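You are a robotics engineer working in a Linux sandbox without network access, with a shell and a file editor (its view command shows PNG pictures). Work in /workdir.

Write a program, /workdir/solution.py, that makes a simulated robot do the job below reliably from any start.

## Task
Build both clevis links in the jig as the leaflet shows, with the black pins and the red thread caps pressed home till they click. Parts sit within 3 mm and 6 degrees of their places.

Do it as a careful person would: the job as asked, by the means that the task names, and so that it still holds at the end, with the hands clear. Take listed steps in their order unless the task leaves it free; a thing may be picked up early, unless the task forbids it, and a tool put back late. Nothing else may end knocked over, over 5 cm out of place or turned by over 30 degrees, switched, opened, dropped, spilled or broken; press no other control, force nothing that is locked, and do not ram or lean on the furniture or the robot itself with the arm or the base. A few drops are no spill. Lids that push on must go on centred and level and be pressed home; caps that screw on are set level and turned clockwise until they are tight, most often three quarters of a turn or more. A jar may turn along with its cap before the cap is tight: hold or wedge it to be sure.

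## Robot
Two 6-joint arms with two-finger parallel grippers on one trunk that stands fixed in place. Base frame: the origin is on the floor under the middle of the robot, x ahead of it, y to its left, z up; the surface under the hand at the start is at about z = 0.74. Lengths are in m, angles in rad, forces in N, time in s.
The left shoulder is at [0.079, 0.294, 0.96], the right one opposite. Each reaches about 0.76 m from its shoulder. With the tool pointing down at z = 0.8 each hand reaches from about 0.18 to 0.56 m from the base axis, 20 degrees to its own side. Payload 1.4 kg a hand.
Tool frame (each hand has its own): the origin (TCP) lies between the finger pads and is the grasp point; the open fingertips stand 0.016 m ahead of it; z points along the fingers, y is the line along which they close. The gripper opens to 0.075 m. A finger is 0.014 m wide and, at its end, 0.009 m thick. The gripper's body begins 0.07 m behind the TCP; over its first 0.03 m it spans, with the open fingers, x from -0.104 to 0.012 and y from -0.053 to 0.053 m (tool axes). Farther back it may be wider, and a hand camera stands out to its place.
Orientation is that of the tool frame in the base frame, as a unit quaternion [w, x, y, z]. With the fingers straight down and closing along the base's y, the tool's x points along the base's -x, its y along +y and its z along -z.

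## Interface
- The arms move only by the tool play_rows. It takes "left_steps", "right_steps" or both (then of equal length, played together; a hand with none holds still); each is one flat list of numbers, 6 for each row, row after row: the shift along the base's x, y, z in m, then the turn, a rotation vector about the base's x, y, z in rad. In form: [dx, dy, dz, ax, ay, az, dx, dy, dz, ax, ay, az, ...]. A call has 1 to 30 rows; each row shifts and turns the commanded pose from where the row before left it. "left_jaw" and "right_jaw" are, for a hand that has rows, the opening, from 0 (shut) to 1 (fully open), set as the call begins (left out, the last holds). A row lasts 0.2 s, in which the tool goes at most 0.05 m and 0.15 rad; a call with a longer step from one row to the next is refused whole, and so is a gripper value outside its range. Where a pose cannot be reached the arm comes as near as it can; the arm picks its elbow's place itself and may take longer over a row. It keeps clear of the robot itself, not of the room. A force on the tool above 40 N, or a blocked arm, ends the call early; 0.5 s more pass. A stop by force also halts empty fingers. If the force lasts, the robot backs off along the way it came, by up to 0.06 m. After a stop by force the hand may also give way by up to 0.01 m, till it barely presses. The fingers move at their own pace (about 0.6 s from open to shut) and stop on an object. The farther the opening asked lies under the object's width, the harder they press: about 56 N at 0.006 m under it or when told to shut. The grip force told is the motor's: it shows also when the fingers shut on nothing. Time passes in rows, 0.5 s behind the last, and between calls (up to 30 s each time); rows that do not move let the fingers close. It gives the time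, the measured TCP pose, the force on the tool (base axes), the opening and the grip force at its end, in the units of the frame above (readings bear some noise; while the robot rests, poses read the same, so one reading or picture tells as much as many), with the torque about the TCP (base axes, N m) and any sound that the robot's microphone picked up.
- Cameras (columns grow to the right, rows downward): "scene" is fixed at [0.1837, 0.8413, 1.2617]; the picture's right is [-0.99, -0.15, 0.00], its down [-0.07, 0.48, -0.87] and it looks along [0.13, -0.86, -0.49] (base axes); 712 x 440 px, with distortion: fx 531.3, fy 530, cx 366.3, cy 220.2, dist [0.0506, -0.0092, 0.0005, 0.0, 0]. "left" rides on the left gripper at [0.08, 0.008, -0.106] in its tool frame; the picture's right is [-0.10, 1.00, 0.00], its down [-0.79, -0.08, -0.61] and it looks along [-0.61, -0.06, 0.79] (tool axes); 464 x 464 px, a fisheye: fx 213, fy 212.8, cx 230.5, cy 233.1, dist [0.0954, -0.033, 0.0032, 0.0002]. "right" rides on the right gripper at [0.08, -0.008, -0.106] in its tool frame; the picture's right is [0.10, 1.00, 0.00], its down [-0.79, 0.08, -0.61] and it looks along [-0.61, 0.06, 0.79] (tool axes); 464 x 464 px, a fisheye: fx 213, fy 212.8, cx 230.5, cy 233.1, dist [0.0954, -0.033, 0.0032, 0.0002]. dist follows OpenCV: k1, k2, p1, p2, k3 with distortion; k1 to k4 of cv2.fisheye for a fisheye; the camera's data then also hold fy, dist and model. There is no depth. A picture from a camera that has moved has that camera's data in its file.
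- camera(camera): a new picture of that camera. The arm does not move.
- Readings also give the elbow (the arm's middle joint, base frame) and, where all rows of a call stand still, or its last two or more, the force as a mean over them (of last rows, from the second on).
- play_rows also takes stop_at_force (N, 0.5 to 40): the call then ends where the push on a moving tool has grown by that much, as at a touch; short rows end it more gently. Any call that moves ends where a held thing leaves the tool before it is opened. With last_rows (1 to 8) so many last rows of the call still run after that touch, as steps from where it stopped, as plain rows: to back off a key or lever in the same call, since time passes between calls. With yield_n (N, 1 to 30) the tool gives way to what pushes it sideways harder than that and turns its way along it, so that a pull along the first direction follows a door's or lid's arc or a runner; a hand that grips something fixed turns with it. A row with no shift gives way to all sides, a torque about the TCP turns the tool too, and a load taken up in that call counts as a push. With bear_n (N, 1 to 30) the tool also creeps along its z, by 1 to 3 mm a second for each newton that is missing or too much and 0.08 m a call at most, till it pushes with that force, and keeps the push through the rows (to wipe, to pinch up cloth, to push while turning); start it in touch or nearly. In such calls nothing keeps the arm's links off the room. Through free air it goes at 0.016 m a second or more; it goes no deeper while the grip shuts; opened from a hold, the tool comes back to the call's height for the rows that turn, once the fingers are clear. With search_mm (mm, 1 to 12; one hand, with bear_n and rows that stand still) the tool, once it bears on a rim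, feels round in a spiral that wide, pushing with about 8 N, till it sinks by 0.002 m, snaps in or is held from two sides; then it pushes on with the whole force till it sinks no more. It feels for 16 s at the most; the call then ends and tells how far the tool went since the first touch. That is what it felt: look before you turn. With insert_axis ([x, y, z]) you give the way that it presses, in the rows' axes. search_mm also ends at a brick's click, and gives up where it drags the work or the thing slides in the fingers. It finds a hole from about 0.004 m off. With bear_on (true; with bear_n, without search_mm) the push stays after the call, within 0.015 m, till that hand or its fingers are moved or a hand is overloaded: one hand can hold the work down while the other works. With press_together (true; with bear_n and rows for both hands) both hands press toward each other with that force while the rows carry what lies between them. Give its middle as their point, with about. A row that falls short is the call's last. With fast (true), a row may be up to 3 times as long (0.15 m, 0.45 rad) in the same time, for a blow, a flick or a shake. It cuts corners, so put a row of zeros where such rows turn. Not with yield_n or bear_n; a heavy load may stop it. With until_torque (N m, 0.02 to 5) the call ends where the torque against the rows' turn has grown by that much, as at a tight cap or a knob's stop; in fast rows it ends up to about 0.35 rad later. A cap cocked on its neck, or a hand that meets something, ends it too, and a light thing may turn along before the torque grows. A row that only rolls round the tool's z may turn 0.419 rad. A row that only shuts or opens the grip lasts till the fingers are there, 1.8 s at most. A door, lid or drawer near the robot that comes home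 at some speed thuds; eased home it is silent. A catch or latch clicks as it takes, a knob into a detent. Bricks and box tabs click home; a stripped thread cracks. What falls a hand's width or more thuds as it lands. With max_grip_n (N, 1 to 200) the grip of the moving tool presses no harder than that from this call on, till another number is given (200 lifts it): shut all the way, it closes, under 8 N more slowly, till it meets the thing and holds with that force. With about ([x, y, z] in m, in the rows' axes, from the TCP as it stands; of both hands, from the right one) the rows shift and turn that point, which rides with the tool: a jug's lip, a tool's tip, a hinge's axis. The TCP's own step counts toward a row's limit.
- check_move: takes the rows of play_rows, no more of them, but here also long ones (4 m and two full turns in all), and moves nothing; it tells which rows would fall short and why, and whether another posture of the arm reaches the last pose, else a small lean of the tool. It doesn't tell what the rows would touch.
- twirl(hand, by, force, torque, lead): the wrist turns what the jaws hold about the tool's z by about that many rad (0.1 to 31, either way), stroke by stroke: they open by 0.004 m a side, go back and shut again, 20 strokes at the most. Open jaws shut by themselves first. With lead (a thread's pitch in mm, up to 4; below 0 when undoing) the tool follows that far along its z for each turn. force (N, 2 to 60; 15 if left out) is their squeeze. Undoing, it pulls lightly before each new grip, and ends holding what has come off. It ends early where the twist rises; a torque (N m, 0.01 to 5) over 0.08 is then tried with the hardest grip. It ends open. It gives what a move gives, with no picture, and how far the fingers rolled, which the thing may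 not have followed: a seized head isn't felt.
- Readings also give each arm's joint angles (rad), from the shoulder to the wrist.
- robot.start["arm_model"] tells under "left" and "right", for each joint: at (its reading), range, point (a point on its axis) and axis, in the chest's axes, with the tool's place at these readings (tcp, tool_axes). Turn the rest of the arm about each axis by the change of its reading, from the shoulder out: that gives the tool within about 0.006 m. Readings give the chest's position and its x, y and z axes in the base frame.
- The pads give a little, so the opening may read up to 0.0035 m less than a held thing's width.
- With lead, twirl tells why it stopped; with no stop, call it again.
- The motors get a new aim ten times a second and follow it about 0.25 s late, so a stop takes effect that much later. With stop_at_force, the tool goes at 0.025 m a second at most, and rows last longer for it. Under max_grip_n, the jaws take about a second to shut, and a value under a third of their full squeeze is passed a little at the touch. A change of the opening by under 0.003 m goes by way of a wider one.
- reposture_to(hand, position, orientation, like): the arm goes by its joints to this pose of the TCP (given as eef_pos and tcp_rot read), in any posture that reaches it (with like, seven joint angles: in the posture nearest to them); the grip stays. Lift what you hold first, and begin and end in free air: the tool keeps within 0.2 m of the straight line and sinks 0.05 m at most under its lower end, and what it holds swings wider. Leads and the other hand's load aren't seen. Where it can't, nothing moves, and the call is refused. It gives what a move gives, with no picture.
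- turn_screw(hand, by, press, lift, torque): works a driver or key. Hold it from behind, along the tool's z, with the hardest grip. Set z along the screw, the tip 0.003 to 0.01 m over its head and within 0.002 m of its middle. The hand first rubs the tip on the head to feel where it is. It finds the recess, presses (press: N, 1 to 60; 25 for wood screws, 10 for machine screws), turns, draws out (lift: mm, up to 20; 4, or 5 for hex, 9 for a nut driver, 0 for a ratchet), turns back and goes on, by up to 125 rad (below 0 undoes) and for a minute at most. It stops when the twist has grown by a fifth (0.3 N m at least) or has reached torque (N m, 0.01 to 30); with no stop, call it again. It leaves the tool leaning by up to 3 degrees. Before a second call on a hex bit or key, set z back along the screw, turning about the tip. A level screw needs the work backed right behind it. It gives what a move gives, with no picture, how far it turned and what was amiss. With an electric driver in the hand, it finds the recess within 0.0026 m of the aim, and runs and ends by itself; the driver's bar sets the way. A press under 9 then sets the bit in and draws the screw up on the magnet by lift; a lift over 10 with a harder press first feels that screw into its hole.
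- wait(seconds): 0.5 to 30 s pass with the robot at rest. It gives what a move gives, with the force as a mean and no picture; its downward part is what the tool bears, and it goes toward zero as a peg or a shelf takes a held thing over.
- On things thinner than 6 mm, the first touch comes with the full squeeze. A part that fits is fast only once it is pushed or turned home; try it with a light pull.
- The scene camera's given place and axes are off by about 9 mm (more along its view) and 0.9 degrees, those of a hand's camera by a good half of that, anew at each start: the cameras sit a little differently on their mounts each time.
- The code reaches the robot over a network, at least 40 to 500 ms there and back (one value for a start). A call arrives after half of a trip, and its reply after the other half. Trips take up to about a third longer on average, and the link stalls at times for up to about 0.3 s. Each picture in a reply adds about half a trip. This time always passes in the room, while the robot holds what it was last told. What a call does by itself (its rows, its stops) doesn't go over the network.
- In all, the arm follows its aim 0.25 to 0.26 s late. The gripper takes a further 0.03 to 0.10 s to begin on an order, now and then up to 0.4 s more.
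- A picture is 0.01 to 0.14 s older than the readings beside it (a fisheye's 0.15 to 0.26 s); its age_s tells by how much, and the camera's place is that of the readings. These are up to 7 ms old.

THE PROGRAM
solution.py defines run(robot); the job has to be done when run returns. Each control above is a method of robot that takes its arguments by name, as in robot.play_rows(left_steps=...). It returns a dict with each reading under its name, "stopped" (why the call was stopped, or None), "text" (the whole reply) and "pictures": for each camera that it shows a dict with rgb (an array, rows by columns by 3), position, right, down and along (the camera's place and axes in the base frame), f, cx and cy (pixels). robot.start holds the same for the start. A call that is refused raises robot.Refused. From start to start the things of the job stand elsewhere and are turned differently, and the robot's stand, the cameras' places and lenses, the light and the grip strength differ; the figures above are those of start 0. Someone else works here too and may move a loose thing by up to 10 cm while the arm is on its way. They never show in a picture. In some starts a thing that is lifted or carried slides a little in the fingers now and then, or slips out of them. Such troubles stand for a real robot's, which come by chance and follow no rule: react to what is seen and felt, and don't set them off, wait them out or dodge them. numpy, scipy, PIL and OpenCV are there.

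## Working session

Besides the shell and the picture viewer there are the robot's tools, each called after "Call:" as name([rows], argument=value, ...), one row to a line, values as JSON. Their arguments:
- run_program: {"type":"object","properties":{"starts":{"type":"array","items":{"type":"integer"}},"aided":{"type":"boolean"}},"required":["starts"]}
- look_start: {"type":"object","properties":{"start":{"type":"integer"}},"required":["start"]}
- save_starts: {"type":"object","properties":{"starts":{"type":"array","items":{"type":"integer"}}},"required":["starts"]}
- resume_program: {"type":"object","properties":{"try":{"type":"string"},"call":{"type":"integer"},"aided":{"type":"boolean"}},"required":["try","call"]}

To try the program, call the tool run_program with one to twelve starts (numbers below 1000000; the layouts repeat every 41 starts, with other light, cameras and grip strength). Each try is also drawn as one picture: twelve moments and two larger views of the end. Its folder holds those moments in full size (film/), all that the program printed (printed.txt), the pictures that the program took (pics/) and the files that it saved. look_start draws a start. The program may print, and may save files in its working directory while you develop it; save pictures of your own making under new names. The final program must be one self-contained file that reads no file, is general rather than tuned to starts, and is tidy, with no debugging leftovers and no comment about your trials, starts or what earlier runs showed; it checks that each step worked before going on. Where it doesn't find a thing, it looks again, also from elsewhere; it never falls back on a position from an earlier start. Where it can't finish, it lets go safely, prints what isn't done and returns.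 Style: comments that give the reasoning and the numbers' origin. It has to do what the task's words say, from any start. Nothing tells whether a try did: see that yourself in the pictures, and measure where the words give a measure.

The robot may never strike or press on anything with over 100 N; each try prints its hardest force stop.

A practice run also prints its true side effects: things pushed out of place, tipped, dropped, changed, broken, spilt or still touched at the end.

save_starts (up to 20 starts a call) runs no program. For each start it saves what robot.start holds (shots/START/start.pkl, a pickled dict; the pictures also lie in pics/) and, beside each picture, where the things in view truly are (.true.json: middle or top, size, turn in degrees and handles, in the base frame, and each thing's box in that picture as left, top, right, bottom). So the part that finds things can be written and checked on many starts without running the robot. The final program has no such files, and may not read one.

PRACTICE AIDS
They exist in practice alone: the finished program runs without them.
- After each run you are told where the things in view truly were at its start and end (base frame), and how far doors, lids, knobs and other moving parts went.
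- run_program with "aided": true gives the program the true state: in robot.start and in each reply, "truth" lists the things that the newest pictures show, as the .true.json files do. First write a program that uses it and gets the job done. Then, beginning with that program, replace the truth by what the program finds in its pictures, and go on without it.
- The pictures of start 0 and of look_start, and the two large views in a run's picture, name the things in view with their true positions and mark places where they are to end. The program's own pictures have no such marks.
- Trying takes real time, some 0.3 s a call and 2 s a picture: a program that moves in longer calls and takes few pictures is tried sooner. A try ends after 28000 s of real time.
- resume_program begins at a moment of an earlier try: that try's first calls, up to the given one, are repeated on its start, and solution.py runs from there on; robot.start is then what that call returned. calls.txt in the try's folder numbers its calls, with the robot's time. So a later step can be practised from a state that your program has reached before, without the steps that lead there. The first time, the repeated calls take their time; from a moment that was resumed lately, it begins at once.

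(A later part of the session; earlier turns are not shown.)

```bash
cd /workdir && cat src/50_scene.py src/55_find.py
```

```text
# ---------------------------------------------------------------- the first look round

# Tool poses for the left hand (x, y, z, yaw, tilt) and its opening; the right hand mirrors them.
# Together they show the whole table within reach, and the jig with the wrist in many postures.
SURVEY = [(0.29, 0.32, 0.92, 0, -15, 0.02), (0.46, 0.31, 0.92, 0, 15, 0.075), (0.36, 0.24, 0.90, -85, 0, 0.075),
          (0.36, 0.10, 0.87, -100, 0, 0.02), (0.46, 0.12, 0.92, -20, 20, 0.075), (0.34, 0.04, 0.87, 30, -5, 0.02),
          (0.31, 0.14, 0.90, -10, -15, 0.02)]
PARKING = (0.29, 0.33, 1.08, 5, 25)


def own_side(hand, x, y, z, yaw, tilt):
    side = -MIRROR[hand]
    return pose((x, side * y, z), tool_axes(side * yaw * DEG, tilt * DEG))


def find_seat(hand, views):
    """The camera's true place on the hand, from the fingers' outlines at several openings."""
    mount = camera_mount(hand)
    # The given place is off by some 5 mm, more along the view, and by half a degree.
    T, cov = inv(mount), spread((5, 5, 9), 0.6, mount[:3, :3], mount[:3, 3])
    for view in views:
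        view.T, view.screens = np.eye(4), []
        found = fit(view, finger_outlines(view.width), T, cov, trials=3000)
        if found.match > 0.7:
            T, cov = found.T, found.cov + spread(0.1, 0.05)
    return inv(T), spread(0.3, 0.6, about=T[:3, 3])


def plain_sight(view, things=()):
    """A mask of the pixels that show neither the robot nor one of these things, given as (shape, pose)."""
    hidden = silhouette(view, gripper(view.width), view.tool)
    hidden[np.flatnonzero(hidden[:, 231])[0] + 10:] = 1
    coarse = np.dstack(np.indices(hidden.shape)[::-1])[2::4, 2::4]
    behind = SLAB.hides(view.T[:3, 3], view.T[:3, 3] + view.ray(coarse.reshape(-1, 2)), 3 * MM)
    hidden |= cv2.resize(np.uint8(behind).reshape(coarse.shape[:2]), hidden.shape[::-1])
    hidden = cv2.dilate(hidden, np.ones((5, 5), np.uint8))
    for shape, T in things:
        hidden |= silhouette(view, shape, T)
    frame = view.inside(np.dstack(np.indices(hidden.shape)[::-1]), 10)
    return np.uint8(frame & (cv2.dilate(hidden, np.ones((5, 5), np.uint8)) == 0))


def top_view(views, images, masks, points):
    """The mean of the images at these points of the room, near cameras counting most; 0 where none sees."""
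    total, weights = 0, 1e-3
    for view, image, mask in zip(views, images, masks):
        uv, ray = view.project(points), points - view.T[:3, 3]
        weight = sample(mask, uv, cv2.INTER_NEAREST) * (0.1 / (ray * ray).sum(-1)) ** 4
        total, weights = total + weight * sample(image, uv), weights + weight
    return (total / weights).astype(np.float32)


def rough_jig(views):
    """The jig's pose but for a half turn: where a dark oblong of its size lies on the bright table."""
    cell = 0.004
    xs, ys = np.arange(0.14, 0.70, cell), np.arange(-0.42, 0.46, cell)
    points = grid(xs, ys, TABLE + PLATE[2] * MM)
    dark = top_view(views, [np.clip(4 - view.rgb.mean(-1) / 30, -1, 1) for view in views],
                    [plain_sight(view) for view in views], points)
    best = (-1, None)
    local = grid(np.arange(-42, 43) * cell, np.arange(-42, 43) * cell, 0)
    for yaw in np.arange(-90, 90, 3) * DEG:
        beyond = (np.abs(local @ rot(2, yaw))[..., :2] - PLATE[:2] * MM).max(-1)
        inner, outer = (-0.02 < beyond) & (beyond < 0), (0 < beyond) & (beyond < 0.016)
        score = cv2.filter2D(dark, -1, inner / inner.sum() - outer / outer.sum(), borderType=cv2.BORDER_CONSTANT)
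        i = np.unravel_index(score.argmax(), score.shape)
        best = max(best, (score[i], pose(points[i], rot(2, yaw))), key=lambda entry: entry[0])
    return best[1]


def table_colour(views):
    """The colour of the bare table, which fills most of these pictures' upper halves."""
    pixels = np.vstack([view.rgb[40:200:4, 110:350:4].reshape(-1, 3) for view in views])
    grey = pixels.mean(1)
    return np.median(pixels[(grey > np.percentile(grey, 60)) & (grey <= np.percentile(grey, 90))], axis=0)


def place_view(calibration, view):
    view.T = calibration.camera(view.hand, view.q)
    view.tool, view.jig = calibration.tool(view.hand, view.q), None
    view.screens = [(gripper(view.width + 2 * MM), view.tool, MM), (SLAB, np.eye(4), 3 * MM)]


def sight_jig(calibration, view, screens=(), learn=True):
    """Fit the jig in a picture; if it shows well, the calibration may learn from it.
    view.jig is then the jig's pose as this picture has it, else None."""
    T, J, scatter = calibration.expect(view.hand, view.q)
    place_view(calibration, view)
    cov = J @ calibration.cov @ J.T + 3 * scatter
    found = fit(view, JIG, calibration.jig(), cov, screens,
                trials=4000 if np.trace(cov[:3, :3]) > 1e-4 else 500)
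    if found.match > 0.65 and found.length > (350 if np.trace(cov[:3, :3]) > 1e-4 else 150):
        seen = inv(view.T) @ found.T
        if learn:
            calibration.update(view.hand, view.q, seen, found.cov)
            place_view(calibration, view)
        view.jig = view.T @ seen
    return found


def calibrate(calibration, views):
    for hand in HANDS:
        calibration.set_seat(hand, *find_seat(hand, [view for view in views if view.hand == hand]))
    for view in views:
        place_view(calibration, view)
    T = rough_jig(views)
    # The nearest pictures tell which way round the jig lies: its two nests differ in length.
    views = sorted(views, key=lambda view: np.linalg.norm(view.T[:3, 3] - T[:3, 3]))
    turns = [T, T @ pose(R=rot(2, np.pi))]
    votes = [sum(fit(view, JIG, turn, spread(8, 2), trials=4000).match for view in views[:3]) for turn in turns]
    T = turns[np.argmax(votes)]
    calibration.x[48:50], calibration.x[51] = T[:2, 3], heading(T[:3, 0])
    calibration.cov[[48, 49, 51], [48, 49, 51]] = np.array([0.008, 0.008, 0.04]) ** 2
    sightings = {hand: 0 for hand in HANDS}
    for view in views:
        sight_jig(calibration, view)
        sightings[view.hand] += view.jig is not None
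    for view in views:
        place_view(calibration, view)
    return min(sightings.values()) >= 3


# ---------------------------------------------------------------- finding the loose parts

def resting(height, tilt=0, axis=1):
    return pose((0, 0, height * MM), rot(axis, tilt * DEG))


# The ways a part can rest on the table, the usual one first.
RESTS = {"blue": [resting(4.5)], "green": [resting(4.5)], "fork": [resting(11.9), resting(12.3, 90, 0)],
         "bush": [resting(5.5), resting(5.5, 180), resting(8.5, 73)],
         "pin": [resting(21.5), resting(7.6, 82), resting(21.5, 180)],
         "cap": [resting(8.2, 90), resting(11), resting(11, 180)]}
# What stands out by its colour, seen from above: its height, and stretches of x with their half-widths (mm).
PATCHES = {"blue": (5, [(-62, 62, 9)]), "green": (5, [(-50, 50, 9)]), "fork": (14, [(-20, 0, 12), (10, 33, 6)]),
           "bush": (8, [(0, 0, 9.5)]), "pin": (35, [(0, 0, 9)]), "cap": (12, [(0, 0, 9.5)]),
           "rack": (12, [(0, 52, 22)])}
PATCH_MIDDLE = {"pin": (0, 0, 14.5 * MM), "fork": (20 * MM, 0, 0)}      # elsewhere it is the origin
CELL = 0.002
TABLE_AREA = ((0.168, 0.80), (-0.50, 0.50))
TABLE_AXES = np.arange(0.17, 0.95, 0.005), np.arange(-0.7, 0.7, 0.005)


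def around(point, reach):
    """A window of the table; a part that was moved may lie a little under the slab."""
    return [(max(value - reach, low - 0.05), min(value + reach, high + 0.05))
            for value, (low, high) in zip(point, TABLE_AREA)]


def likeness(view, kind, jig=None):
    """How much each pixel looks like a kind of thing (-1 to 1). Ratios of colours ignore shadows.
    With the jig's pose, forks and pins are told from its plate too."""
    red, green, blue = np.moveaxis(np.log(np.maximum(cv2.GaussianBlur(view.rgb, (0, 0), 0.7), 0) + 15), -1, 0)
    warm, leafy, light = red - blue, green - (red + blue) / 2, (red + green + blue) / 3 - np.float32(np.log(195))
    tests = {"blue": [(-warm - 0.5) / 0.15], "green": [(leafy - 0.2) / 0.1], "cap": [(red - green - 0.5) / 0.15],
             "bush": [(warm - 0.25) / 0.12, (0.55 - red + green) / 0.1], "rack": [(warm - 0.2) / 0.1],
             "pin": [(-light - 0.7) / 0.2, (0.4 - np.abs(warm + 0.1)) / 0.1, (0.2 - leafy) / 0.1],
             "fork": [(-warm - 0.1) / 0.09, (warm + 0.5) / 0.1, (light + 1.0) / 0.2],
             "table": [np.clip((warm + 0.08) / 0.2, -0.6, 0.6)]}[kind]
    if jig is not None:
        # The jig's plate is about as blue as a fork and as dark as a pin; there they show by being lighter and darker.
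        plate = silhouette(view, JIG, jig)
        inner = cv2.erode(plate, np.ones((7, 7), np.uint8)) > 0
        if inner.any():
            ground = np.uint8(np.clip(80 * np.where(inner, light, np.median(light[inner])) + 210, 0, 255))
            lighter = light - (cv2.medianBlur(ground, 51) - 210.0) / 80
            contrast = (lighter - 0.25) / 0.1 if kind == "fork" else (-lighter - 0.25) / 0.1
            rim = cv2.dilate(plate, np.ones((7, 7), np.uint8)) > 0
            tests[0] = np.where(inner, contrast, np.where(rim, np.minimum(tests[0], contrast), tests[0]))
            tests[0][cv2.dilate(silhouette(view, FITTINGS, jig), np.ones((3, 3), np.uint8)) > 0] = 0
    return np.clip(np.min(tests, 0), -1, 1).astype(np.float32)


def patch_kernel(kind, yaw):
    """Averages the colour score over a part's patch, less its mean in a band round it."""
    reach = 60 if kind == "rack" else 46 if kind in ("blue", "green", "fork") else 13
    axis = np.arange(-reach, reach + 1) * CELL / MM
    x, y, _ = np.moveaxis(grid(axis, axis, 0) @ rot(2, yaw), -1, 0)
    y = np.maximum(np.abs(y) - 63, 0) if kind == "rack" else y
    beyond = np.min([np.hypot(x - np.clip(x, a, b), y) - half for a, b, half in PATCHES[kind][1]], 0)
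    inner, outer = beyond < 0, (beyond > 6) & (beyond < 13)
    return (inner / inner.sum() - outer / outer.sum()) / 2


def patches(kind, views, masks, window, jig=None, height=None):
    """Scores and poses (at the patch's height) of the spots that have a kind's colour and size, best first."""
    points = grid(*(np.arange(a, b, CELL) for a, b in window), TABLE + (height or PATCHES[kind][0]) * MM)
    seen = top_view(views, (likeness(view, kind, jig) for view in views), masks, points)
    yaws = {"fork": np.arange(0, 360, 12), "blue": np.arange(0, 180, 6), "green": np.arange(0, 180, 6),
            "rack": np.arange(0, 180, 5)}.get(kind, np.zeros(1)) * DEG
    scores = np.array([cv2.filter2D(seen, -1, patch_kernel(kind, yaw), borderType=cv2.BORDER_CONSTANT) for yaw in yaws])
    best = scores.max(0)
    peaks = np.argwhere((best > 0.3) & (best == cv2.dilate(best, np.ones((11, 11), np.uint8))))
    found = [(best[i, j], pose(points[i, j], rot(2, yaws[scores[:, i, j].argmax()]))) for i, j in peaks]
    return sorted(found, key=lambda entry: -entry[0])[:12]


def is_upright(kind, T):
    """Whether a round part stands on one of its ends, so that its turn does not show."""
    return kind in ("bush", "pin", "cap") and abs(T[2, 2]) > 0.9


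def on_table(kind, T, shift, turn, lift=0.1):
    """The covariance of a part that rests on something level. A lying pin may lean on a ledge,
    and so may a fork that has fallen onto something."""
    leans = kind == "pin" and not is_upright(kind, T) or kind == "fork" and T[2, 3] > TABLE + 17 * MM
    tilt = 6 if leans else 0.7
    return spread((shift, shift, lift + 2 * leans), (tilt, tilt, 0 if is_upright(kind, T) else turn), T[:3, :3].T,
                  PATCH_MIDDLE.get(kind, (0, 0, 0)))


def clear_views(views, masks, point, count):
    """The nearest views that show a point and what is round it."""
    rings = point + lathe([(0.012, 0), (0.028, 0)], n=8)
    ranked = []
    for view, mask in zip(views, masks):
        shown = sample(mask, view.project(rings)[None])[0]
        if shown[:8].mean() > 0.6:
            ranked.append((np.linalg.norm(view.T[:3, 3] - point) / shown.mean() ** 2, view))
    return [view for _, view in sorted(ranked, key=lambda entry: entry[0])[:count]]


def fit_all(views, shape, T, cov, screens=(), trials=600):
    """One pose from several pictures; each picture's own place is good to about a millimetre."""
    fits = []
    for view in views:
        fits.append(fit(view, shape, T, cov, screens, trials))
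        if fits[-1].match < 0.45:
            break
        T, cov, trials = fits[-1].T, fits[-1].cov + spread((1.5, 1.5, 0), 0.3, T[:3, :3].T), 400
    return Fit(T, cov, np.mean([f.match for f in fits]), fits[0].length, np.mean([f.support for f in fits]))


def convincing(kind, found, colour):
    """colour, match and support each run from 0 to 1; the limits lie between the sums of parts and of clutter."""
    return colour + found.match + found.support > {"pin": 1.9, "fork": 1.6, "cap": 1.9}.get(kind, 1.7)


def identify(kind, views, spot, floors, screens):
    """Try the ways in which a part could rest so that its patch lies at the spot; return the best fit."""
    best, merit = Fit(spot, None), 0
    mark = PATCH_MIDDLE.get(kind, (0, 0, 0))
    shift, trials = (6, 4000) if kind == "fork" else (4, 500)
    for rest in RESTS[kind]:
        even = is_upright(kind, rest) or kind in NESTS
        for floor, yaw in product(floors, [0] if even else [0, 180] if kind == "fork" else range(0, 360, 30)):
            T = pose((0, 0, floor), spot[:3, :3] @ rot(2, yaw * DEG)) @ rest
            # The patch was placed at a guessed height; it truly lies somewhere along that line of sight.
            T[:2, 3] += views[0].on_level(views[0].project(spot[:3, 3]), act(T, mark)[2])[:2] - act(T, mark)[:2]
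            found = fit_all(views, SHAPES[kind], T, on_table(kind, T, shift, 10), screens, trials)
            # An unusual way of lying has to fit clearly better.
            worth = found.match + found.support - (0 if rest is RESTS[kind][0] else 0.15)
            if worth > merit:
                best, merit = found, worth
        if merit > (1.1 if kind == "fork" else 1.5):
            break
    return best


def find_walls(table):
    """A map of heights for the leaflet at the back and a wall at the side, from the map of how much the
    table's colour shows; both are bluer than it."""
    cell, (xs, ys) = 0.005, TABLE_AXES
    points = grid(xs, ys, TABLE)
    x, y, _ = np.moveaxis(grid(*(MAP_CORNER[i] + np.arange(MAP_SIZE[i]) * MM for i in (0, 1)), 0), -1, 0)
    heights = np.zeros(MAP_SIZE, np.float32)
    for side in (1, -1):
        across = table[(xs > 0.3) & (xs < 0.6)].mean(0)[::side]
        drop = np.convolve(across, np.repeat([-1 / 6, 1 / 6], 6), "same") * (ys > 0.42) * (ys < 0.66)
        if drop.max() > 0.25:
            heights[side * y > ys[drop.argmax()] - 0.01] = 2
    # The leaflet is 0.42 m wide and leans back by some 25 degrees; 22 are allowed for.
    best, local = (0, 0, None), grid(np.arange(-36, 37) * cell, np.arange(-50, 51) * cell, 0)
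    for yaw in np.arange(-40, 41, 2) * DEG:
        depth, along, _ = np.moveaxis(local @ rot(2, yaw), -1, 0)
        board = (np.abs(along) < 0.21) & (depth > 0) & (depth < 0.06)
        round_it = (np.abs(along) < 0.24) & (np.abs(depth) < 0.06) & ~board
        score = cv2.filter2D(table, -1, round_it / round_it.sum() - board / board.sum()) * (xs > 0.45)[:, None]
        i = np.unravel_index(score.argmax(), score.shape)
        best = max(best, (score[i], yaw, points[i]), key=lambda entry: entry[0])
    score, yaw, foot = best
    if score > 0.1:
        depth, along, _ = np.moveaxis((np.dstack([x, y, 0 * x]) - foot) @ rot(2, yaw), -1, 0)
        board = (np.abs(along) < 0.225) & (depth > -0.01)
        heights[board] = np.maximum(heights[board], TABLE + np.minimum(2.5 * (depth[board] + 0.01), 0.25))
    return heights


class Part:
    def __init__(self, kind, T):
        self.kind, self.T, self.shape = kind, T, SHAPES[kind]
        self.seen_in = None                 # the picture that last showed it
        self.way_out = np.zeros(3)          # if it is stuck halfway in its seat, the shift that frees it
        self.failures = 0

    def middle(self):
        return act(self.T, PATCH_MIDDLE.get(self.kind, (0, 0, 0)))

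    def core(self):
        """Points along the part's middle, about a centimetre apart."""
        ends = {"blue": (-60, 60), "green": (-48, 48), "fork": (0, 50), "pin": (-16, 14.5)}.get(self.kind, (0, 0))
        axis = UP if self.kind == "pin" else (1, 0, 0)
        return act(self.T, np.outer(np.linspace(*ends, round((ends[1] - ends[0]) / 10) + 1) * MM, axis))

    def covers(self, points, margin):
        return np.linalg.norm(self.core()[:, None, :2] - np.reshape(points, (-1, 3))[:, :2], axis=-1).min() < margin


class World:
    """What is known of the things on the table. Poses of seated parts are kept in the jig's frame."""

    def __init__(self, calibration, views):
        self.calibration, self.loose, self.seated, self.rack = calibration, [], {}, None
        self.hints = {kind: [] for kind in SHAPES}      # (weight, point): where a missing part may be
        self.find_rack(views, [plain_sight(view, self.fixed()) for view in views], TABLE_AREA)
        table = top_view(views, (likeness(view, "table") for view in views),
                         (plain_sight(view, self.fixed()) for view in views), grid(*TABLE_AXES, TABLE))
        # A median over 55 mm wipes the loose parts out of this map.
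        self.table = cv2.medianBlur(np.uint8(128 + 127 * table), 11) / 127 - 1
        self.walls = find_walls(self.table)

    def find_rack(self, views, masks, window):
        for _, spot in patches("rack", views, masks, window)[:2]:
            near = clear_views(views, masks, spot[:3, 3], 3)
            turns = [raised(spot, TABLE - spot[2, 3]) @ turn for turn in (np.eye(4), pose((0.052, 0, 0), rot(2, np.pi)))]
            fits = [fit_all(near, RACK, T, spread((6, 6, 0.4), (0.3, 0.3, 3))) for T in turns if near]
            found = max(fits, key=lambda found: found.support, default=None)
            if found and found.match > 0.7 and found.length > 200:
                self.rack = found.T
                return

    def track_rack(self, view, mask, window):
        """The rack is loose too, and may have been moved."""
        if self.rack is None or np.linalg.norm(self.rack[:2, 3] - np.mean(window, 1)) > 0.12:
            return
        found = fit(view, RACK, self.rack, spread((4, 4, 0.4), (0.3, 0.3, 1.5)))
        say("rack m%.2f l%d" % (found.match, found.length), fmt(step_between(self.rack, found.T)))  #dbg
        if found.match > 0.65 and found.length > 150:
            self.rack = found.T
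        else:
            self.find_rack([view], [mask], around(self.rack[:3, 3], 0.25))

    def fixed(self):
        jig = self.calibration.jig()
        return ([(JIG, jig)] + [(part.shape, jig @ part.T) for part in self.seated.values()]
                + [(RACK, self.rack)] * (self.rack is not None))

    def parts(self, kind):
        return [part for part in self.loose if part.kind == kind]

    def beside(self, parts, margin):
        """The loose parts of other kinds that come within the margin of these."""
        return [other for other in self.loose
                if any(other.kind != part.kind and other.covers(part.core(), margin) for part in parts)]

    def things(self, without=None):
        return self.fixed() + [(part.shape, part.T) for part in self.loose if part is not without]

    def room(self, without=None):
        return Room(self.things(without), self.walls)

    def notice(self, views, window=TABLE_AREA, dropped=None):
        """Bring the list of loose parts up to date with what these pictures show of a window of the table.
        Forks and pins hardly stand out from the jig, so only a kind that was dropped is looked for on it."""
        jig = self.calibration.jig()
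        hiding = [(part.shape, jig @ part.T) for part in self.seated.values()]
        plain = [plain_sight(view, hiding) for view in views]
        if len(views) == 1:
            self.track_rack(views[0], plain[0], window)
        off_jig, off_rack = ([plain_sight(view, things) for view in views]
                             for things in (hiding + self.fixed()[:1], self.fixed()[1:]))
        screens = [(shape, T, 0) for shape, T in self.fixed()[1:]]
        for part in list(self.loose):
            self.track(part, views, plain, window, screens)
        for kind in SHAPES:
            dull = kind in ("fork", "pin")
            masks = off_rack if kind == "bush" else off_jig if dull and kind != dropped else plain
            spots = [spot for height in ((None, 10) if kind == "pin" else (None,))
                     for spot in patches(kind, views, masks, window, jig if dull and kind == dropped else None, height)]
            # What topples or drops may come to lie on the jig, the rack or a bar.
            bars = [(part.shape, part.T) for part in self.loose if part.kind in NESTS and kind not in NESTS]
            floors = Room(self.fixed() + bars, self.walls).tight if spots else None
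            for score, spot in spots:
                fresh = [part for part in self.loose if part.seen_in in views]
                near = clear_views(views, masks, spot[:3, 3], 2)
                wanted = (1 if kind in NESTS else 4) - sum(part.kind == kind for part in fresh + list(self.seated.values()))
                if not wanted or not near or self.walls[tuple(cells(spot[:3, 3]))] > 0 or self.explained(spot, near[0], fresh):
                    continue
                under = np.unique(floors[tuple(cells(spot[:3, 3] + lathe([(0, 0), (0.012, 0)], n=8)).T)].round(3))
                found = identify(kind, near, spot, under[:2], screens)
                on_jig = dull and (np.abs((inv(jig) @ spot)[:2, 3]) < PLATE[:2] * MM).all()
                say("spot", kind, spot[:3, 3] / MM, "c%.2f m%.2f s%.2f" % (score, found.match, found.support), on_jig)  #dbg
                if convincing(kind, found, 0.45 if on_jig else score):
                    self.add(Part(kind, found.T), near[0])
                elif len(views) > 1:
                    self.hints[kind].append((score + found.match, spot[:3, 3]))

    @staticmethod
    def explained(spot, view, parts):
        """Whether a patch belongs to one of these parts."""
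        return any(part.shape.hides((inv(part.T) @ view.T)[:3, 3], act(inv(part.T), spot[None, :3, 3]), 3 * MM)[0]
                   for part in parts)

    def track(self, part, views, masks, window, screens):
        middle = part.middle()
        near = clear_views(views, masks, middle, 2)
        if not near or not all(a < value < b for value, (a, b) in zip(middle, window)):
            return
        others = [(other.shape, other.T, 0) for other in self.loose if other is not part and other.covers(middle, 0.08)]
        found = fit_all(near, part.shape, part.T, on_table(part.kind, part.T, 4, 5), screens + others)
        points = np.array([middle]) + lathe([(0.006, 0)], n=8) if part.kind in ("pin", "bush", "cap") else part.core()
        colour = np.mean(sample(likeness(near[0], part.kind), near[0].project(points)[None]))
        if convincing(part.kind, found, 0.5 + 0.35 * colour):
            part.T, part.seen_in = found.T, near[0]
        elif colour < -0.8 and not any(shape.hides((inv(T) @ near[0].T)[:3, 3], act(inv(T), middle[None]))[0]
                                       for shape, T, _ in screens + others):
            self.loose.remove(part)

    def add(self, part, view):
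        """A part that shows where another was thought to lie takes its place."""
        same = [other for other in self.loose if other.covers(part.core(), 0.012) and other.kind == part.kind]
        if not any(other.seen_in is view for other in same):
            part.seen_in, part.failures = view, max([other.failures for other in same], default=0)
            part.way_out = same[0].way_out if same else part.way_out
            self.loose = [other for other in self.loose if other not in same] + [part]
```

```bash
cd /workdir && cat src/60_plan.py src/40_room.py src/30_models.py
```

```text
# ---------------------------------------------------------------- choosing grips

def skin(shape):
    """Points all over a shape, about 2 mm apart or closer."""
    points = []
    for corners in shape.corners:
        for a, b, c in corners[ConvexHull(corners).simplices]:
            a, b, c = sorted((a, b, c), key=lambda p: np.linalg.norm(p - (a + b + c) / 3))
            n = int(np.linalg.norm(c - a) / 0.002) + 2
            for u in np.linspace(0, 1, n):
                points.extend(np.linspace(a + u * (c - a), b + u * (c - b), int(np.linalg.norm(b - a) * (1 - u) / 0.002) + 2))
    points = np.array(points)
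    return points[np.unique(np.rint(points / 0.001), axis=0, return_index=True)[1]]


class Grips:
    """Tool poses G in a part's frame, with the part's width between the pads and how little they are liked."""

    def __init__(self, entries):
        self.G, self.width, self.cost = (np.array(column) for column in zip(*entries))


def grip(point, yaw, roll, tilt, pad, width, cost):
    """The part's point lies at pad = (x, z) in the tool frame; sizes in mm, angles in degrees."""
    R = rot(2, yaw * DEG) @ rot(0, roll * DEG) @ tool_axes(0, tilt * DEG)
    return pose((point - R @ (pad[0], 0, pad[1])) * MM, R), width * MM, cost


def near_tip(tilt, depth):
    """A spot on the pad that lies about `depth` above its lowest corner when it is tilted so."""
    angle = tilt * DEG
    corner = np.array([6 if tilt > 0 else -5, 16]) if abs(tilt) > 30 else np.array([0.5 + tilt / 30 * 5.5, 16])
    lowest = max(x * np.sin(angle) + 16 * np.cos(angle) for x in (6, -5))
    up = -np.array([np.sin(angle), np.cos(angle)])
    return corner + up * (depth - lowest - corner @ up)


def list_grips(kind):
    tilts = (-45, -35, -25, -15, 0, 10, 20, 30, 38, 45, 50)
    if kind in NESTS:
        eye = NESTS[kind][1]
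        for tilt, roll in product(tilts, (0, -7, 7, -13, 13)):
            # Leaning sideways, the pads hold a flat bar by its edges only.
            for x in (0, -eye / 2, eye / 2):
                yield grip((x, 0, 0), 0, roll, tilt, near_tip(tilt, 3.4 - abs(roll) / 6), 17.5, 0.3 * (x != 0) + abs(roll) / 8)
            for yaw, end, shift in product((-35, -25, 25, 35), (1, -1), (0, 3)):
                yield grip((end * eye, 0, 0), yaw, roll, tilt, near_tip(tilt, 3.4 - abs(roll) / 5) + (shift, 0), 25.2,
                           1.5 + abs(roll) / 8 + shift / 10)
    elif kind == "fork":
        for tilt, yaw in product(tilts, (0, 180)):
            yield grip((21, 0, 2), yaw, 0, tilt, near_tip(tilt, 7), 24.5, 0)
            yield grip((3, 0, 2), yaw, 0, tilt, near_tip(tilt, 7), 24.5, 1.5)
            yield grip((22.65, 0, 0), yaw + 90, 0, tilt, near_tip(tilt, 7), 69.8, 1)
            yield grip((21, 0, 0), yaw, 90, tilt, near_tip(tilt, 5), 23.8, 0)
            for roll, x in product(range(-80, 91, 10), (45, 49, 54)):
                yield grip((x, 0, 0), yaw, roll, tilt, near_tip(tilt, 5), 11.5, 0.8 + (x - 45) / 40)
    else:
        for tilt in (0, 10, 20, 30, 38, 44, 50, 55, 60, 68, 78, 90, 105, 120, 135, 150, 165, 180):
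            for tilt in {tilt, -tilt if 0 < tilt < 180 else tilt}:
                if kind == "bush":
                    # The nearer the fingertips it is held, the deeper it can be led into the bar.
                    yield grip((0, 0, 4.8), 0, 0, tilt, near_tip(tilt, 4.2) if abs(tilt) <= 20 else (0, 11.8), 20, 0)
                    yield grip((0, 0, -3), 0, 0, tilt, near_tip(np.clip(wrap((tilt + 180) * DEG) / DEG, -45, 45), 3), 14.8, 1)
                elif kind == "pin":
                    yield grip((0, 0, 16.5 if abs(tilt) <= 60 else 14.5), 0, 0, tilt, (0, 11.5), 17.4, 0)
                    for z in (-3, -13):
                        yield grip((0, 0, z), 0, 0, tilt, (0, 12.5), 9.8, 2)
                else:
                    for z, pad in product((0, 4, 7), (11.8, 13, 14.3, 15.6)):
                        yield grip((0, 0, z), 0, 0, tilt, (0, pad), 16.5, abs(z - 3) / 30 + (pad - 11.8) / 3)
        if kind == "cap":
            for roll, tilt in product((90, -90), (0, 20, 40)):
                yield grip((0, 0, 0), 0, roll, tilt, near_tip(tilt, 4.5), 21.7, 0.5)


def usable_grips(kind):
    """Those grips in which the pads meet the part only where they are meant to."""
    points, kept = skin(SHAPES[kind]), []
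    for G, width, cost in list_grips(kind):
        x, y, z = act(inv(G), points).T / MM
        between = (z < 16.5) & (x < 6.8) & (x > -5.8 - (16 - z) * 1.07)
        leaning = abs(G[2, 1]) * 9 if kind in NESTS else 0
        if between.any() and np.abs(y[between]).max() < width / MM / 2 + 0.4 + leaning / 2:
            kept.append((G, width, cost))
    return Grips(kept)


GRIPS = {kind: usable_grips(kind) for kind in SHAPES}
# The turns that leave a part looking the same.
TURNS = {kind: pose(R=rot(0 if kind == "fork" else 2, np.arange(0, 360, 10 if kind in ("bush", "pin", "cap") else 180) * DEG))
         for kind in SHAPES}
HOVER = pose((0, 0, -0.035))        # from here the camera sees a part whole, ahead of the fingertips


def spare(kind, T):
    """How much wider than a part at T the jaws open; a pin that stands must not even be brushed."""
    return 0.016 if kind == "pin" and is_upright(kind, T) else 0.008


def pose_costs(calibration, room, hand, T, opening):
    """What speaks against each of these tool poses: infinite where it cannot be had."""
    q, slack = calibration.joints(hand, T)
    slack = np.minimum(slack, 2.75 - q[:, 2])       # folded more, the hand meets its own arm
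    cost = np.where(slack > 0.03, 3 * np.maximum(0.3 - slack, 0), np.inf)
    ok = np.isfinite(cost)
    T, q, opening = T[ok], q[ok], (opening + np.zeros(len(T)))[ok]
    tips, body = fingers(T, opening), act(T, BODY)
    to_robot = gap_to_robot(hand, T, q, opening) / MM
    tight, near, wide, by_pins = (room.gap(*pair) / MM for pair in (
        (room.tight, tips), (room.near, tips), (room.wide, body), (room.by_pins, tips)))
    to_walls = np.minimum(room.gap(room.walls, body), room.gap(room.walls, tips)) / MM
    cost[ok] += np.where((to_robot > 3) & (tight > 0.3) & (wide > 2), 0, np.inf) + (
        np.clip(1.5 - to_robot / 8, 0, 1.5) + np.clip(-near / 4, 0, 0.8) + 0.5 * np.clip(1 - wide / 12, 0, 1)
        + np.clip(-by_pins / 8, 0, 1.2) + np.clip(-to_walls / 3, 0, 30))
    return cost


def grip_costs(calibration, room, hand, kind, way, grips, picking):
    """For each grip: the least cost of holding a part along these poses, to be picked up or let go at the
    last one, and the turn of the part that gives it."""
    held = TURNS[kind] @ grips.G[:, None]
    T = way[-1] @ held
    lean, roll = np.arccos(np.clip(-T[..., 2, 2], -1, 1)) / DEG, np.arcsin(np.abs(T[..., 2, 1]).clip(0, 1)) / DEG
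    base = np.where(lean < 63, 0.02 * np.maximum(lean - 8, 0) + 0.02 * roll, np.inf)
    worst, shut = np.zeros(base.shape), grips.width[:, None] + np.zeros_like(base)
    wide = shut + spare(kind, way[-1])
    poses = [(T, wide), (T, shut + 0.003), (raised(T, 0.02), shut if picking else wide)]
    for P, opening in poses + ([(T @ HOVER, wide)] if picking else [(W @ held, shut) for W in way[:-1]]):
        ok = np.isfinite(base + worst)
        if ok.any():
            worst[ok] = np.maximum(worst[ok], pose_costs(calibration, room, hand, P[ok], opening[ok]))
    return (base + worst).min(1), (base + worst).argmin(1)


def levelled(kind, T):
    """A round part's frame, spun so that its y is level: the listed grips then include level ones."""
    if kind not in ("bush", "pin", "cap"):
        return T
    y = unit(np.cross(UP, T[:3, 2])) if not is_upright(kind, T) else unit(np.cross(T[:3, 2], (1, 0, 0)))
    return pose(T[:3, 3], np.c_[np.cross(y, T[:3, 2]), y, T[:3, 2]])


# Heights over the plate (mm) of the seated parts' origins, and where a cap's middle lies on its fork.
BAR_HEIGHT, FORK_HEIGHT = SADDLE + 4.5, 11.9
BUSH_HEIGHT, PIN_HEIGHT, CAP_ALONG = SADDLE + 9 - 4.1, 2 * FORK_HEIGHT - 8.2, 48.5
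# From the first look down to where it is let go: shifts (mm) of a part from its seat, in its own frame.
APPROACH = {"blue": [(0, 0, 16), (0, 0, 1)], "green": [(0, 0, 16), (0, 0, 1)], "bush": [(-22, 0, 17), (0, 0, 6)],
            "fork": [(43, 0, 9), (43, 0, 0)], "pin": [(16, 0, 37), (0, 0, 2)], "cap": [(-3, 0, 27), (0, 0, 0)]}


def seat_pose(kind, nest, end):
    """Where a part belongs, in the jig's frame; end is +1 or -1 for the two ends of a nest."""
    x, hole, _ = NESTS[nest]
    outward = rot(2, (end or 1) * np.pi / 2)
    if kind == "cap":
        return pose(np.multiply((x, end * (hole + CAP_ALONG), FORK_HEIGHT), MM), outward @ rot(1, np.pi / 2))
    height = {"bush": BUSH_HEIGHT, "fork": FORK_HEIGHT, "pin": PIN_HEIGHT}.get(kind, BAR_HEIGHT)
    return pose(np.multiply((x, end * hole, height), MM), outward)


class Place:
    """Somewhere to bring a part: its poses on the way in. seat is (kind, nest, end), or None for a put-down."""

    def __init__(self, way, seat=None, cost=0.0):
        self.way, self.seat, self.cost = way, seat, cost


def seat_place(world, seat):
    T = world.calibration.jig() @ seat_pose(*seat)
    return Place([T @ pose(np.multiply(shift, MM)) for shift in APPROACH[seat[0]]], seat)


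def stopovers(world, room, kind):
    """Free spots where a part could be put down, in each way it can rest, to be gripped afresh."""
    on_table = cv2.resize(np.uint8(world.table > 0.15), None, fx=5, fy=5, interpolation=cv2.INTER_NEAREST)
    corner = np.rint((np.array([axis[0] for axis in TABLE_AXES]) - MAP_CORNER) / MM)
    on_table = cv2.warpAffine(on_table, np.array([[1, 0, corner[1]], [0, 1, corner[0]]]), MAP_SIZE[::-1])
    free = on_table & (room.tight < TABLE + MM) & (room.walls == 0)
    elbow_room = cv2.distanceTransform(np.uint8(free), cv2.DIST_L2, 3) * MM
    spots, places = grid(np.arange(0.24, 0.6, 0.01), np.arange(-0.36, 0.37, 0.01), TABLE).reshape(-1, 3), []
    for rest, dislike in PUT_DOWN[kind]:
        for yaw in [0] if is_upright(kind, rest) else np.arange(0, 180 if kind in NESTS else 360, 30) * DEG:
            core = Part(kind, pose(R=rot(2, yaw)) @ rest).core()
            space = elbow_room[tuple(np.moveaxis(cells(spots[:, None] + core), -1, 0))].min(1)
            for wish in ((0.42, 0), (0.38, 0.22), (0.38, -0.22), (0.5, 0.05)):
                merit = np.minimum(space, 0.045) * 5 - np.linalg.norm(spots[:, :2] - wish, axis=1) - 9 * (space < 0.028)
                T = pose(spots[merit.argmax()], rot(2, yaw)) @ rest
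                if merit.max() > -1 and not any(np.abs(T - place.way[-1]).max() < 0.03 for place in places):
                    places.append(Place([raised(T, 0.015), T], cost=dislike))
    if kind == "cap" and world.rack is not None:
        for cradle, turn in product(CRADLES, (0, np.pi)):
            T = world.rack @ cradle @ pose(R=rot(0, turn))
            if room.tight[tuple(cells(T[:3, 3]))] < T[2, 3]:
                places.append(Place([raised(T, 0.015), levelled(kind, T)], cost=2.5))
    return places


# How a part may be put down, and the cost of that: round things may roll off, a standing pin may topple.
PUT_DOWN = {"blue": [(resting(4.5), 2)], "green": [(resting(4.5), 2)], "fork": [(resting(11.9), 2)],
            "bush": [(resting(5.5), 2), (resting(9.6, 85), 5)], "pin": [(resting(21.5), 4), (resting(7.6, 82), 4)],
            "cap": [(resting(11), 4), (resting(11, 180), 4), (resting(8.2, 90), 5)]}


CHANCE = np.random.default_rng(0)


class Planner:
    """Finds the hand and grip that bring a part to its seat, if need be by way of one or two put-downs."""

    def __init__(self, world, kind):
        self.world, self.kind, self.grips, self.room = world, kind, GRIPS[kind], world.room()

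    def costs(self, way, picking, room=None):
        """Costs and turns, each by hand and grip."""
        both = [grip_costs(self.world.calibration, room or self.room, hand, self.kind, way, self.grips, picking)
                for hand in HANDS]
        return np.array([cost for cost, _ in both]), np.array([turn for _, turn in both])

    def onward(self, places, goal_costs, room):
        """For each stopover, the cost of getting from there to the goal."""
        take = np.array([self.costs(place.way[-1:], True, room)[0] for place in places]) + self.grips.cost
        put = np.array([self.costs(place.way, False, room)[0] for place in places])
        direct = (take + goal_costs).min((1, 2)) + [place.cost for place in places]
        twice = (take + (put + direct[:, None, None]).min(0)).min((1, 2)) + [place.cost for place in places]
        return np.minimum(direct, twice), put

    def choose(self, parts, seats, active, aside=False):
        """The next move, or None if there is none. With aside, it only takes a part to a free spot."""
        if not parts:
            return None
        for part in parts:
            part.T = levelled(self.kind, part.T)
        goals = [seat_place(self.world, seat) for seat in seats]
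        rooms = [self.world.room(part) for part in parts]
        takes = [self.costs([part.T], True, room) for part, room in zip(parts, rooms)]
        extra = self.grips.cost + np.array([[0.3 * (hand != active)] for hand in HANDS])
        # After failures chance has a say, so that the same grip is not tried over and over.
        takes = [(cost + extra + min(part.failures, 3) * CHANCE.random(cost.shape), turn)
                 for part, (cost, turn) in zip(parts, takes)]
        # From a hand that leans far, a bush and a pin are better gripped afresh: the one has only its thin flange
        # to be held by, and the other is seen from so low that its place over the hole hardly shows.
        tilt = np.arctan2(-self.grips.G[:, 2, 0], -self.grips.G[:, 2, 2]) / DEG
        steep = {"bush": np.abs(tilt), "pin": np.maximum(tilt, -tilt - 25)}.get(self.kind, 0)
        puts = [self.costs(goal.way, False)[0] + np.clip((steep - 25) / 2, 0, 7) for goal in goals]
        table = np.array([[(take + put).min() for put in puts] for take, _ in takes])
        worth = np.minimum(table, 9) + [[min(take.min(), 30) / 10 + 2 * part.failures] for part, (take, _) in zip(parts, takes)]
        for i, k in sorted(zip(*linear_sum_assignment(worth)), key=lambda pair: worth[pair]):
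            (take, turn), total, place = takes[i], takes[i][0] + (np.inf if aside else puts[k]), goals[k]
            if total.min() > 4.5 and np.isfinite(take.min()):
                places = stopovers(self.world, self.room if aside else rooms[i], self.kind)
                for stop, rest, put in zip(places, *self.onward(places, puts[k], rooms[i])):
                    rest = min(rest, 20) if aside else rest
                    if (take + put + rest).min() < total.min():
                        total, place = take + put + rest, stop
            h, j = np.unravel_index(total.argmin(), total.shape)
            if np.isfinite(total[h, j]):
                G = TURNS[self.kind][turn[h, j]] @ self.grips.G[j]
                last = grip_costs(self.world.calibration, rooms[i], HANDS[h], self.kind, place.way,
                                  Grips([(G, self.grips.width[j], 0)]), False)[1][0]
                return Move(parts[i], HANDS[h], G, self.grips.width[j], place, last, goals[k], total[h, j])


class Move:
    """G is the tool's pose in the part's frame; place is where it goes now, goal its seat."""

    def __init__(self, part, hand, G, width, place, turn, goal, cost):
        self.part, self.hand, self.G, self.width = part, hand, G, width
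        self.place, self.turn, self.goal, self.cost = place, turn, goal, cost


# ---------------------------------------------------------------- room for the hand

def finger_points():
    """Points on one finger, from its pad (y = 0) outward; rows: z, back edge, thickness."""
    cuts = [(16, -5, 4), (13, -8, 9), (10, -11.5, 9), (6, -15.5, 9), (1, -20, 9), (-5, -25, 9), (-12, -31, 9),
            (-20, -38, 11), (-30, -47, 16), (-42, -58, 21)]
    return np.array([(x, y, z) for z, back, thick in cuts for y in (0, thick)
                     for x in ((6, 2, -1.5, back) if z > 14 else (6, back))]) * MM


FINGER = finger_points()
# The body as the robot's data bound it, the wrist behind it, and the camera on its bracket.
BODY = np.vstack([box(np.linspace(-104, 12, 7), np.linspace(-53, 53, 7), (-68,)),
                  box((-104, -46, 12), (-53, 0, 53), (-100,)), lathe([(48, -150), (48, -220)], at=(-44, 0, 0), n=10),
                  box((30, 50), (-10, 10), (-112,)), box((74, 102), (-22, 0, 22), (-102, -130))]) * MM
# The corners that the robot's own check for meeting itself goes by.
CORNERS = np.vstack([box((-20, -68), (-52, 52), (-68,)), box((-104, 12), (-25, 25), (-70,)),
                     box((-104,), (-48, 48), (-100,)), box((-94,), (-16, 16), (-150,)),
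                     box((74, 88, 102), (-18, 18), (-116,)), box((88,), (-18, 18), (-102, -130))]) * MM
SLAB_EDGE = np.array([0.165, 0.868])        # its front and its top, as that check has them
MAP_CORNER, MAP_SIZE = np.array([0.1, -0.64]), (760, 1280)      # the map of heights has cells of 1 mm


def fingers(T, opening):
    own = FINGER + np.multiply.outer(np.asarray(opening) / 2, (0, 1, 0))[..., None, :]
    own = np.concatenate([own, own * (1, -1, 1)], -2)
    return own @ np.swapaxes(T[..., :3, :3], -1, -2) + T[..., None, :3, 3]


def gap_to_robot(hand, T, q, opening):
    """The least distance of the hand from the slab and from its own arm's foot: both where it truly
    is (T), and where the robot's own check takes it to be by the joint readings q."""
    P = np.concatenate([points for at in (T, forward(hand, q))
                        for points in (act(at, CORNERS), fingers(at, opening)[..., 7::6, :])], -2)
    foot = np.maximum(np.linalg.norm(P[..., :2] - shoulder(hand)[:2], axis=-1) - 0.06, P[..., 2] - 1.03)
    return np.minimum((P[..., ::2] - SLAB_EDGE).max(-1), foot).min(-1)


def cells(P):
    return np.clip(np.rint((P[..., :2] - MAP_CORNER) / MM).astype(np.int32), 0, np.subtract(MAP_SIZE, 1))


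class Room:
    """How high things stand over each spot of the table, with 1, 4 and 10 mm to spare round them."""

    def __init__(self, things, walls):
        top = np.full(MAP_SIZE, TABLE, np.float32)
        pieces = [act(T, corners) for shape, T in things for corners in shape.corners]
        for P in sorted(pieces, key=lambda P: P[:, 2].max()):
            cv2.fillConvexPoly(top, cv2.convexHull(cells(P)[:, ::-1].copy()), float(P[:, 2].max()))
        self.tight, self.near, self.wide = (cv2.dilate(top, np.ones((n, n), np.uint8)) for n in (3, 9, 21))
        # A pin that stands on its tip falls at the least touch, so it is given a wide berth if that can be had.
        self.walls, self.by_pins = walls, np.zeros_like(top)
        for shape, T in things:
            if shape is PIN and T[2, 2] > 0.9 and T[2, 3] < TABLE + 24 * MM:
                cv2.circle(self.by_pins, cells(T[:3, 3])[::-1].tolist(), 26, TABLE + 50 * MM, -1)

    @staticmethod
    def gap(heights, P):
        return (P[..., 2] - heights[tuple(np.moveaxis(cells(P), -1, 0))]).min(-1)

    def travel_gap(self, hand, T, q, opening, load):
        P = np.concatenate([act(T, np.vstack([BODY, load])), fingers(T, opening)], -2)
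        # A standing pin, the tallest part, may have been put anywhere meanwhile.
        return np.min([self.gap(self.wide, P), self.gap(self.walls, P), P[..., 2].min(-1) - TABLE - 40 * MM,
                       gap_to_robot(hand, T, q, opening)], 0)


# ---------------------------------------------------------------- the gripper, the jig and the parts
# All sizes are in mm and were measured from hand camera pictures.

def camera_mount(hand):
    """The camera's place in the tool frame, as the robot's data give it."""
    m = MIRROR[hand]
    axes = np.array([[0, 1, 0], [-0.7918, 0, -0.6108], [-0.6108, 0, 0.7918]]).T
    return pose((0.08, -0.008 * m, -0.106), rot(2, -5.7 * DEG * m) @ axes)


def finger_outlines(opening):
    """The edges of both fingers that the hand's own camera sees against the table."""
    rim = np.array([(5.7, 21.3, -44), (5.5, 15.7, -30), (6.8, 8.2, -15), (5.4, 6.0, -2), (6, 2.7, 15.5),
                    (6, 0.6, 16), (5.5, 0, 16), (-4, 0, 16), (-5.4, 0, 15), (-16.5, 0.2, 5),
                    (-29.4, 0.9, -10), (-42.7, 1.9, -25)]) + (0, opening / MM / 2, 0)
    shape = Shape()
    for side in (1, -1):
        shape.wire((rim * (1, side, 1))[::side], (0.6, 0, -0.8), -1)
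    return shape


def gripper(opening):
    """The fingers and the body as solids, for what they hide from the camera."""
    tip = np.vstack([box((-5, 6), (0, 2.7), (16,)), box((-33, 6.5), (0, 8.4), (-15,))])
    base = np.vstack([box((-33, 6.5), (0, 8.4), (-15,)), box((-60, 6), (0,), (-40,)), box((-60, 6), (24,), (-48,)),
                      box((-70, 12), (-20, 24), (-62,))])
    shape = Shape().piece(box((-104, 12), (-55, 55), (-100, -58)))
    for side in (1, -1):
        for piece in (tip, base):
            shape.piece((piece + (0, opening / MM / 2, 0)) * (1, side, 1))
    return shape


# The slab that carries the arms; from behind its front edge a camera cannot see the table's near end.
SLAB = Shape().piece(box((-200, 162), (-420, 420), (800, 867)))

# The jig's frame lies in the middle of the plate's top, x toward the long nest.
PLATE = np.array([70.2, 138.2, 12.0])
NESTS = {"blue": (40, 60, 16), "green": (-40, 48, 9)}       # x of the nest, y of its holes and of its pegs
SADDLE = 6.5


def jig_shape():
    shape = Shape().piece(box((-PLATE[0], PLATE[0]), (-PLATE[1], PLATE[1]), (-11.1, 0)), outline=-1, gap=5)
    for x, hole, peg in NESTS.values():
        shape.piece(box((x - 8.9, x + 8.9), (13.5 - hole, hole - 13.5), (0, SADDLE)), top=1, gap=3)
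        for end in (1, -1):
            shape.piece(lathe([(3.7, SADDLE), (3.7, 12.7), (1.6, 15.8)], at=(x, end * peg, 0), n=8))
            shape.ring((x, end * hole, 0), 6.1, 0, n=10)
            for side in (1, -1):
                shape.piece(box((x + side * 12.9, x + side * 16.3), (end * (hole - 7.7), end * (hole + 33.7)),
                                (0, 3.9)), top=1, gap=3)
    return shape


JIG = jig_shape()
# All that is not the plate's plain top: the saddles, pegs and rails, and the holes.
FITTINGS = Shape()
FITTINGS.corners = JIG.corners[1:] + [lathe([(7, 0)], at=(x, end * hole, 0), n=10) * MM
                                      for x, hole, _ in NESTS.values() for end in (1, -1)]

# The rack's frame lies on the table under the middle of its row of caps, x toward its tall block.
CRADLES = [pose((0, y * MM, 14 * MM), rot(1, -np.pi / 2)) for y in (-60, -20, 20, 60)]
WARM = (1, 0, -1)


def rack_shape():
    shape = Shape(WARM).piece(box((-22.4, 74), (-85, 85), (0, 6)), outline=1, gap=5)
    shape.piece(box((38, 74), (-85, 85), (6, 29)), outline=1, gap=5).joined()
    # Each cap lies between two ribs, 3 mm high. Fingers that catch them lift the whole rack, so 1.5 mm are added.
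    for cradle, side in product(CRADLES, (1, -1)):
        shape.piece(box((-11, 11), cradle[1, 3] / MM + side * np.array([8.3, 9.5]), (6, 10.5)))
    return shape


RACK = rack_shape()


def bar_shape(nest, channel):
    """x runs along the bar."""
    _, hole, peg = NESTS[nest]
    shape = Shape(channel).piece(box((-hole, hole), (-8.75, 8.75), (-4.3, 4.3)), outline=1, top=0, gap=2.5)
    for end in (1, -1):
        shape.piece(lathe([(12.6, -4.3), (12.6, 4.3)], at=(end * hole, 0, 0)), outline=1, top=0)
        for side in (1, -1):
            shape.ring((end * hole, 0, side * 4.3), 8.3, -1, side=side, n=16)
            shape.ring((end * peg, 0, side * 4.3), 3.9, -1, side=side, n=10)
    return shape.joined()


def fork_shape():
    """The origin lies between the ears' holes, x runs toward the stud and z along the holes."""
    a = np.linspace(90, 270, 11) * DEG
    ear = np.vstack([12.25 * np.c_[np.cos(a), np.sin(a)], [(18.8, -12.25), (18.8, 12.25)]])
    shape = Shape().piece(box((18.8, 28.55), (-12.25, 12.25), (-11.9, 11.9)), outline=0, top=0)
    for side in (1, -1):
        shape.piece([(x, y, side * z) for x, y in ear for z in (6.8, 11.9)], outline=0, top=0)
        shape.ring((0, 0, side * 11.9), 5.05, 0, side=side, n=14)
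    shape.piece(lathe([(8.9, 28.55), (8.9, 34.1), (7.9, 35.1)], axis=0, n=16), outline=0)
    return shape.piece(lathe([(5.75, 35.1), (5.75, 56.35), (4.55, 57.55)], axis=0, n=16), outline=0).joined()


# The round parts have their origin in the middle, and go in along their -z.
BUSH = (Shape(WARM).piece(lathe([(10, 4.1), (10, 5.5)]), outline=1)
        .piece(lathe([(6.4, -4.4), (7.4, -3.4), (7.4, 4.1)]), outline=1)
        .ring((0, 0, 5.5), 5.15, -1, n=16).ring((0, 0, -5.5), 5.15, -1, side=-1, n=16))
PIN = (Shape().piece(lathe([(8.2, 8.2), (8.7, 8.7), (8.7, 19.7), (7.25, 21.15)]), outline=-1)
       .piece(lathe([(3.95, -20.8), (4.9, -18.8), (4.9, 8.2)], n=16), outline=0).ring((0, 0, 21.5), 3.6, 1, n=12))
CAP = Shape((1, -1, 0)).piece(lathe([(8.23, -10.85), (8.23, 9.45), (6.85, 10.85)]), outline=1).ring((0, 0, -10.85), 5.9, -1, side=-1, n=14)
FORK = fork_shape()
SHAPES = {"blue": bar_shape("blue", (-1, 0, 1)), "green": bar_shape("green", (-0.7, 1, -0.3)),
          "bush": BUSH, "fork": FORK, "pin": PIN, "cap": CAP}
```

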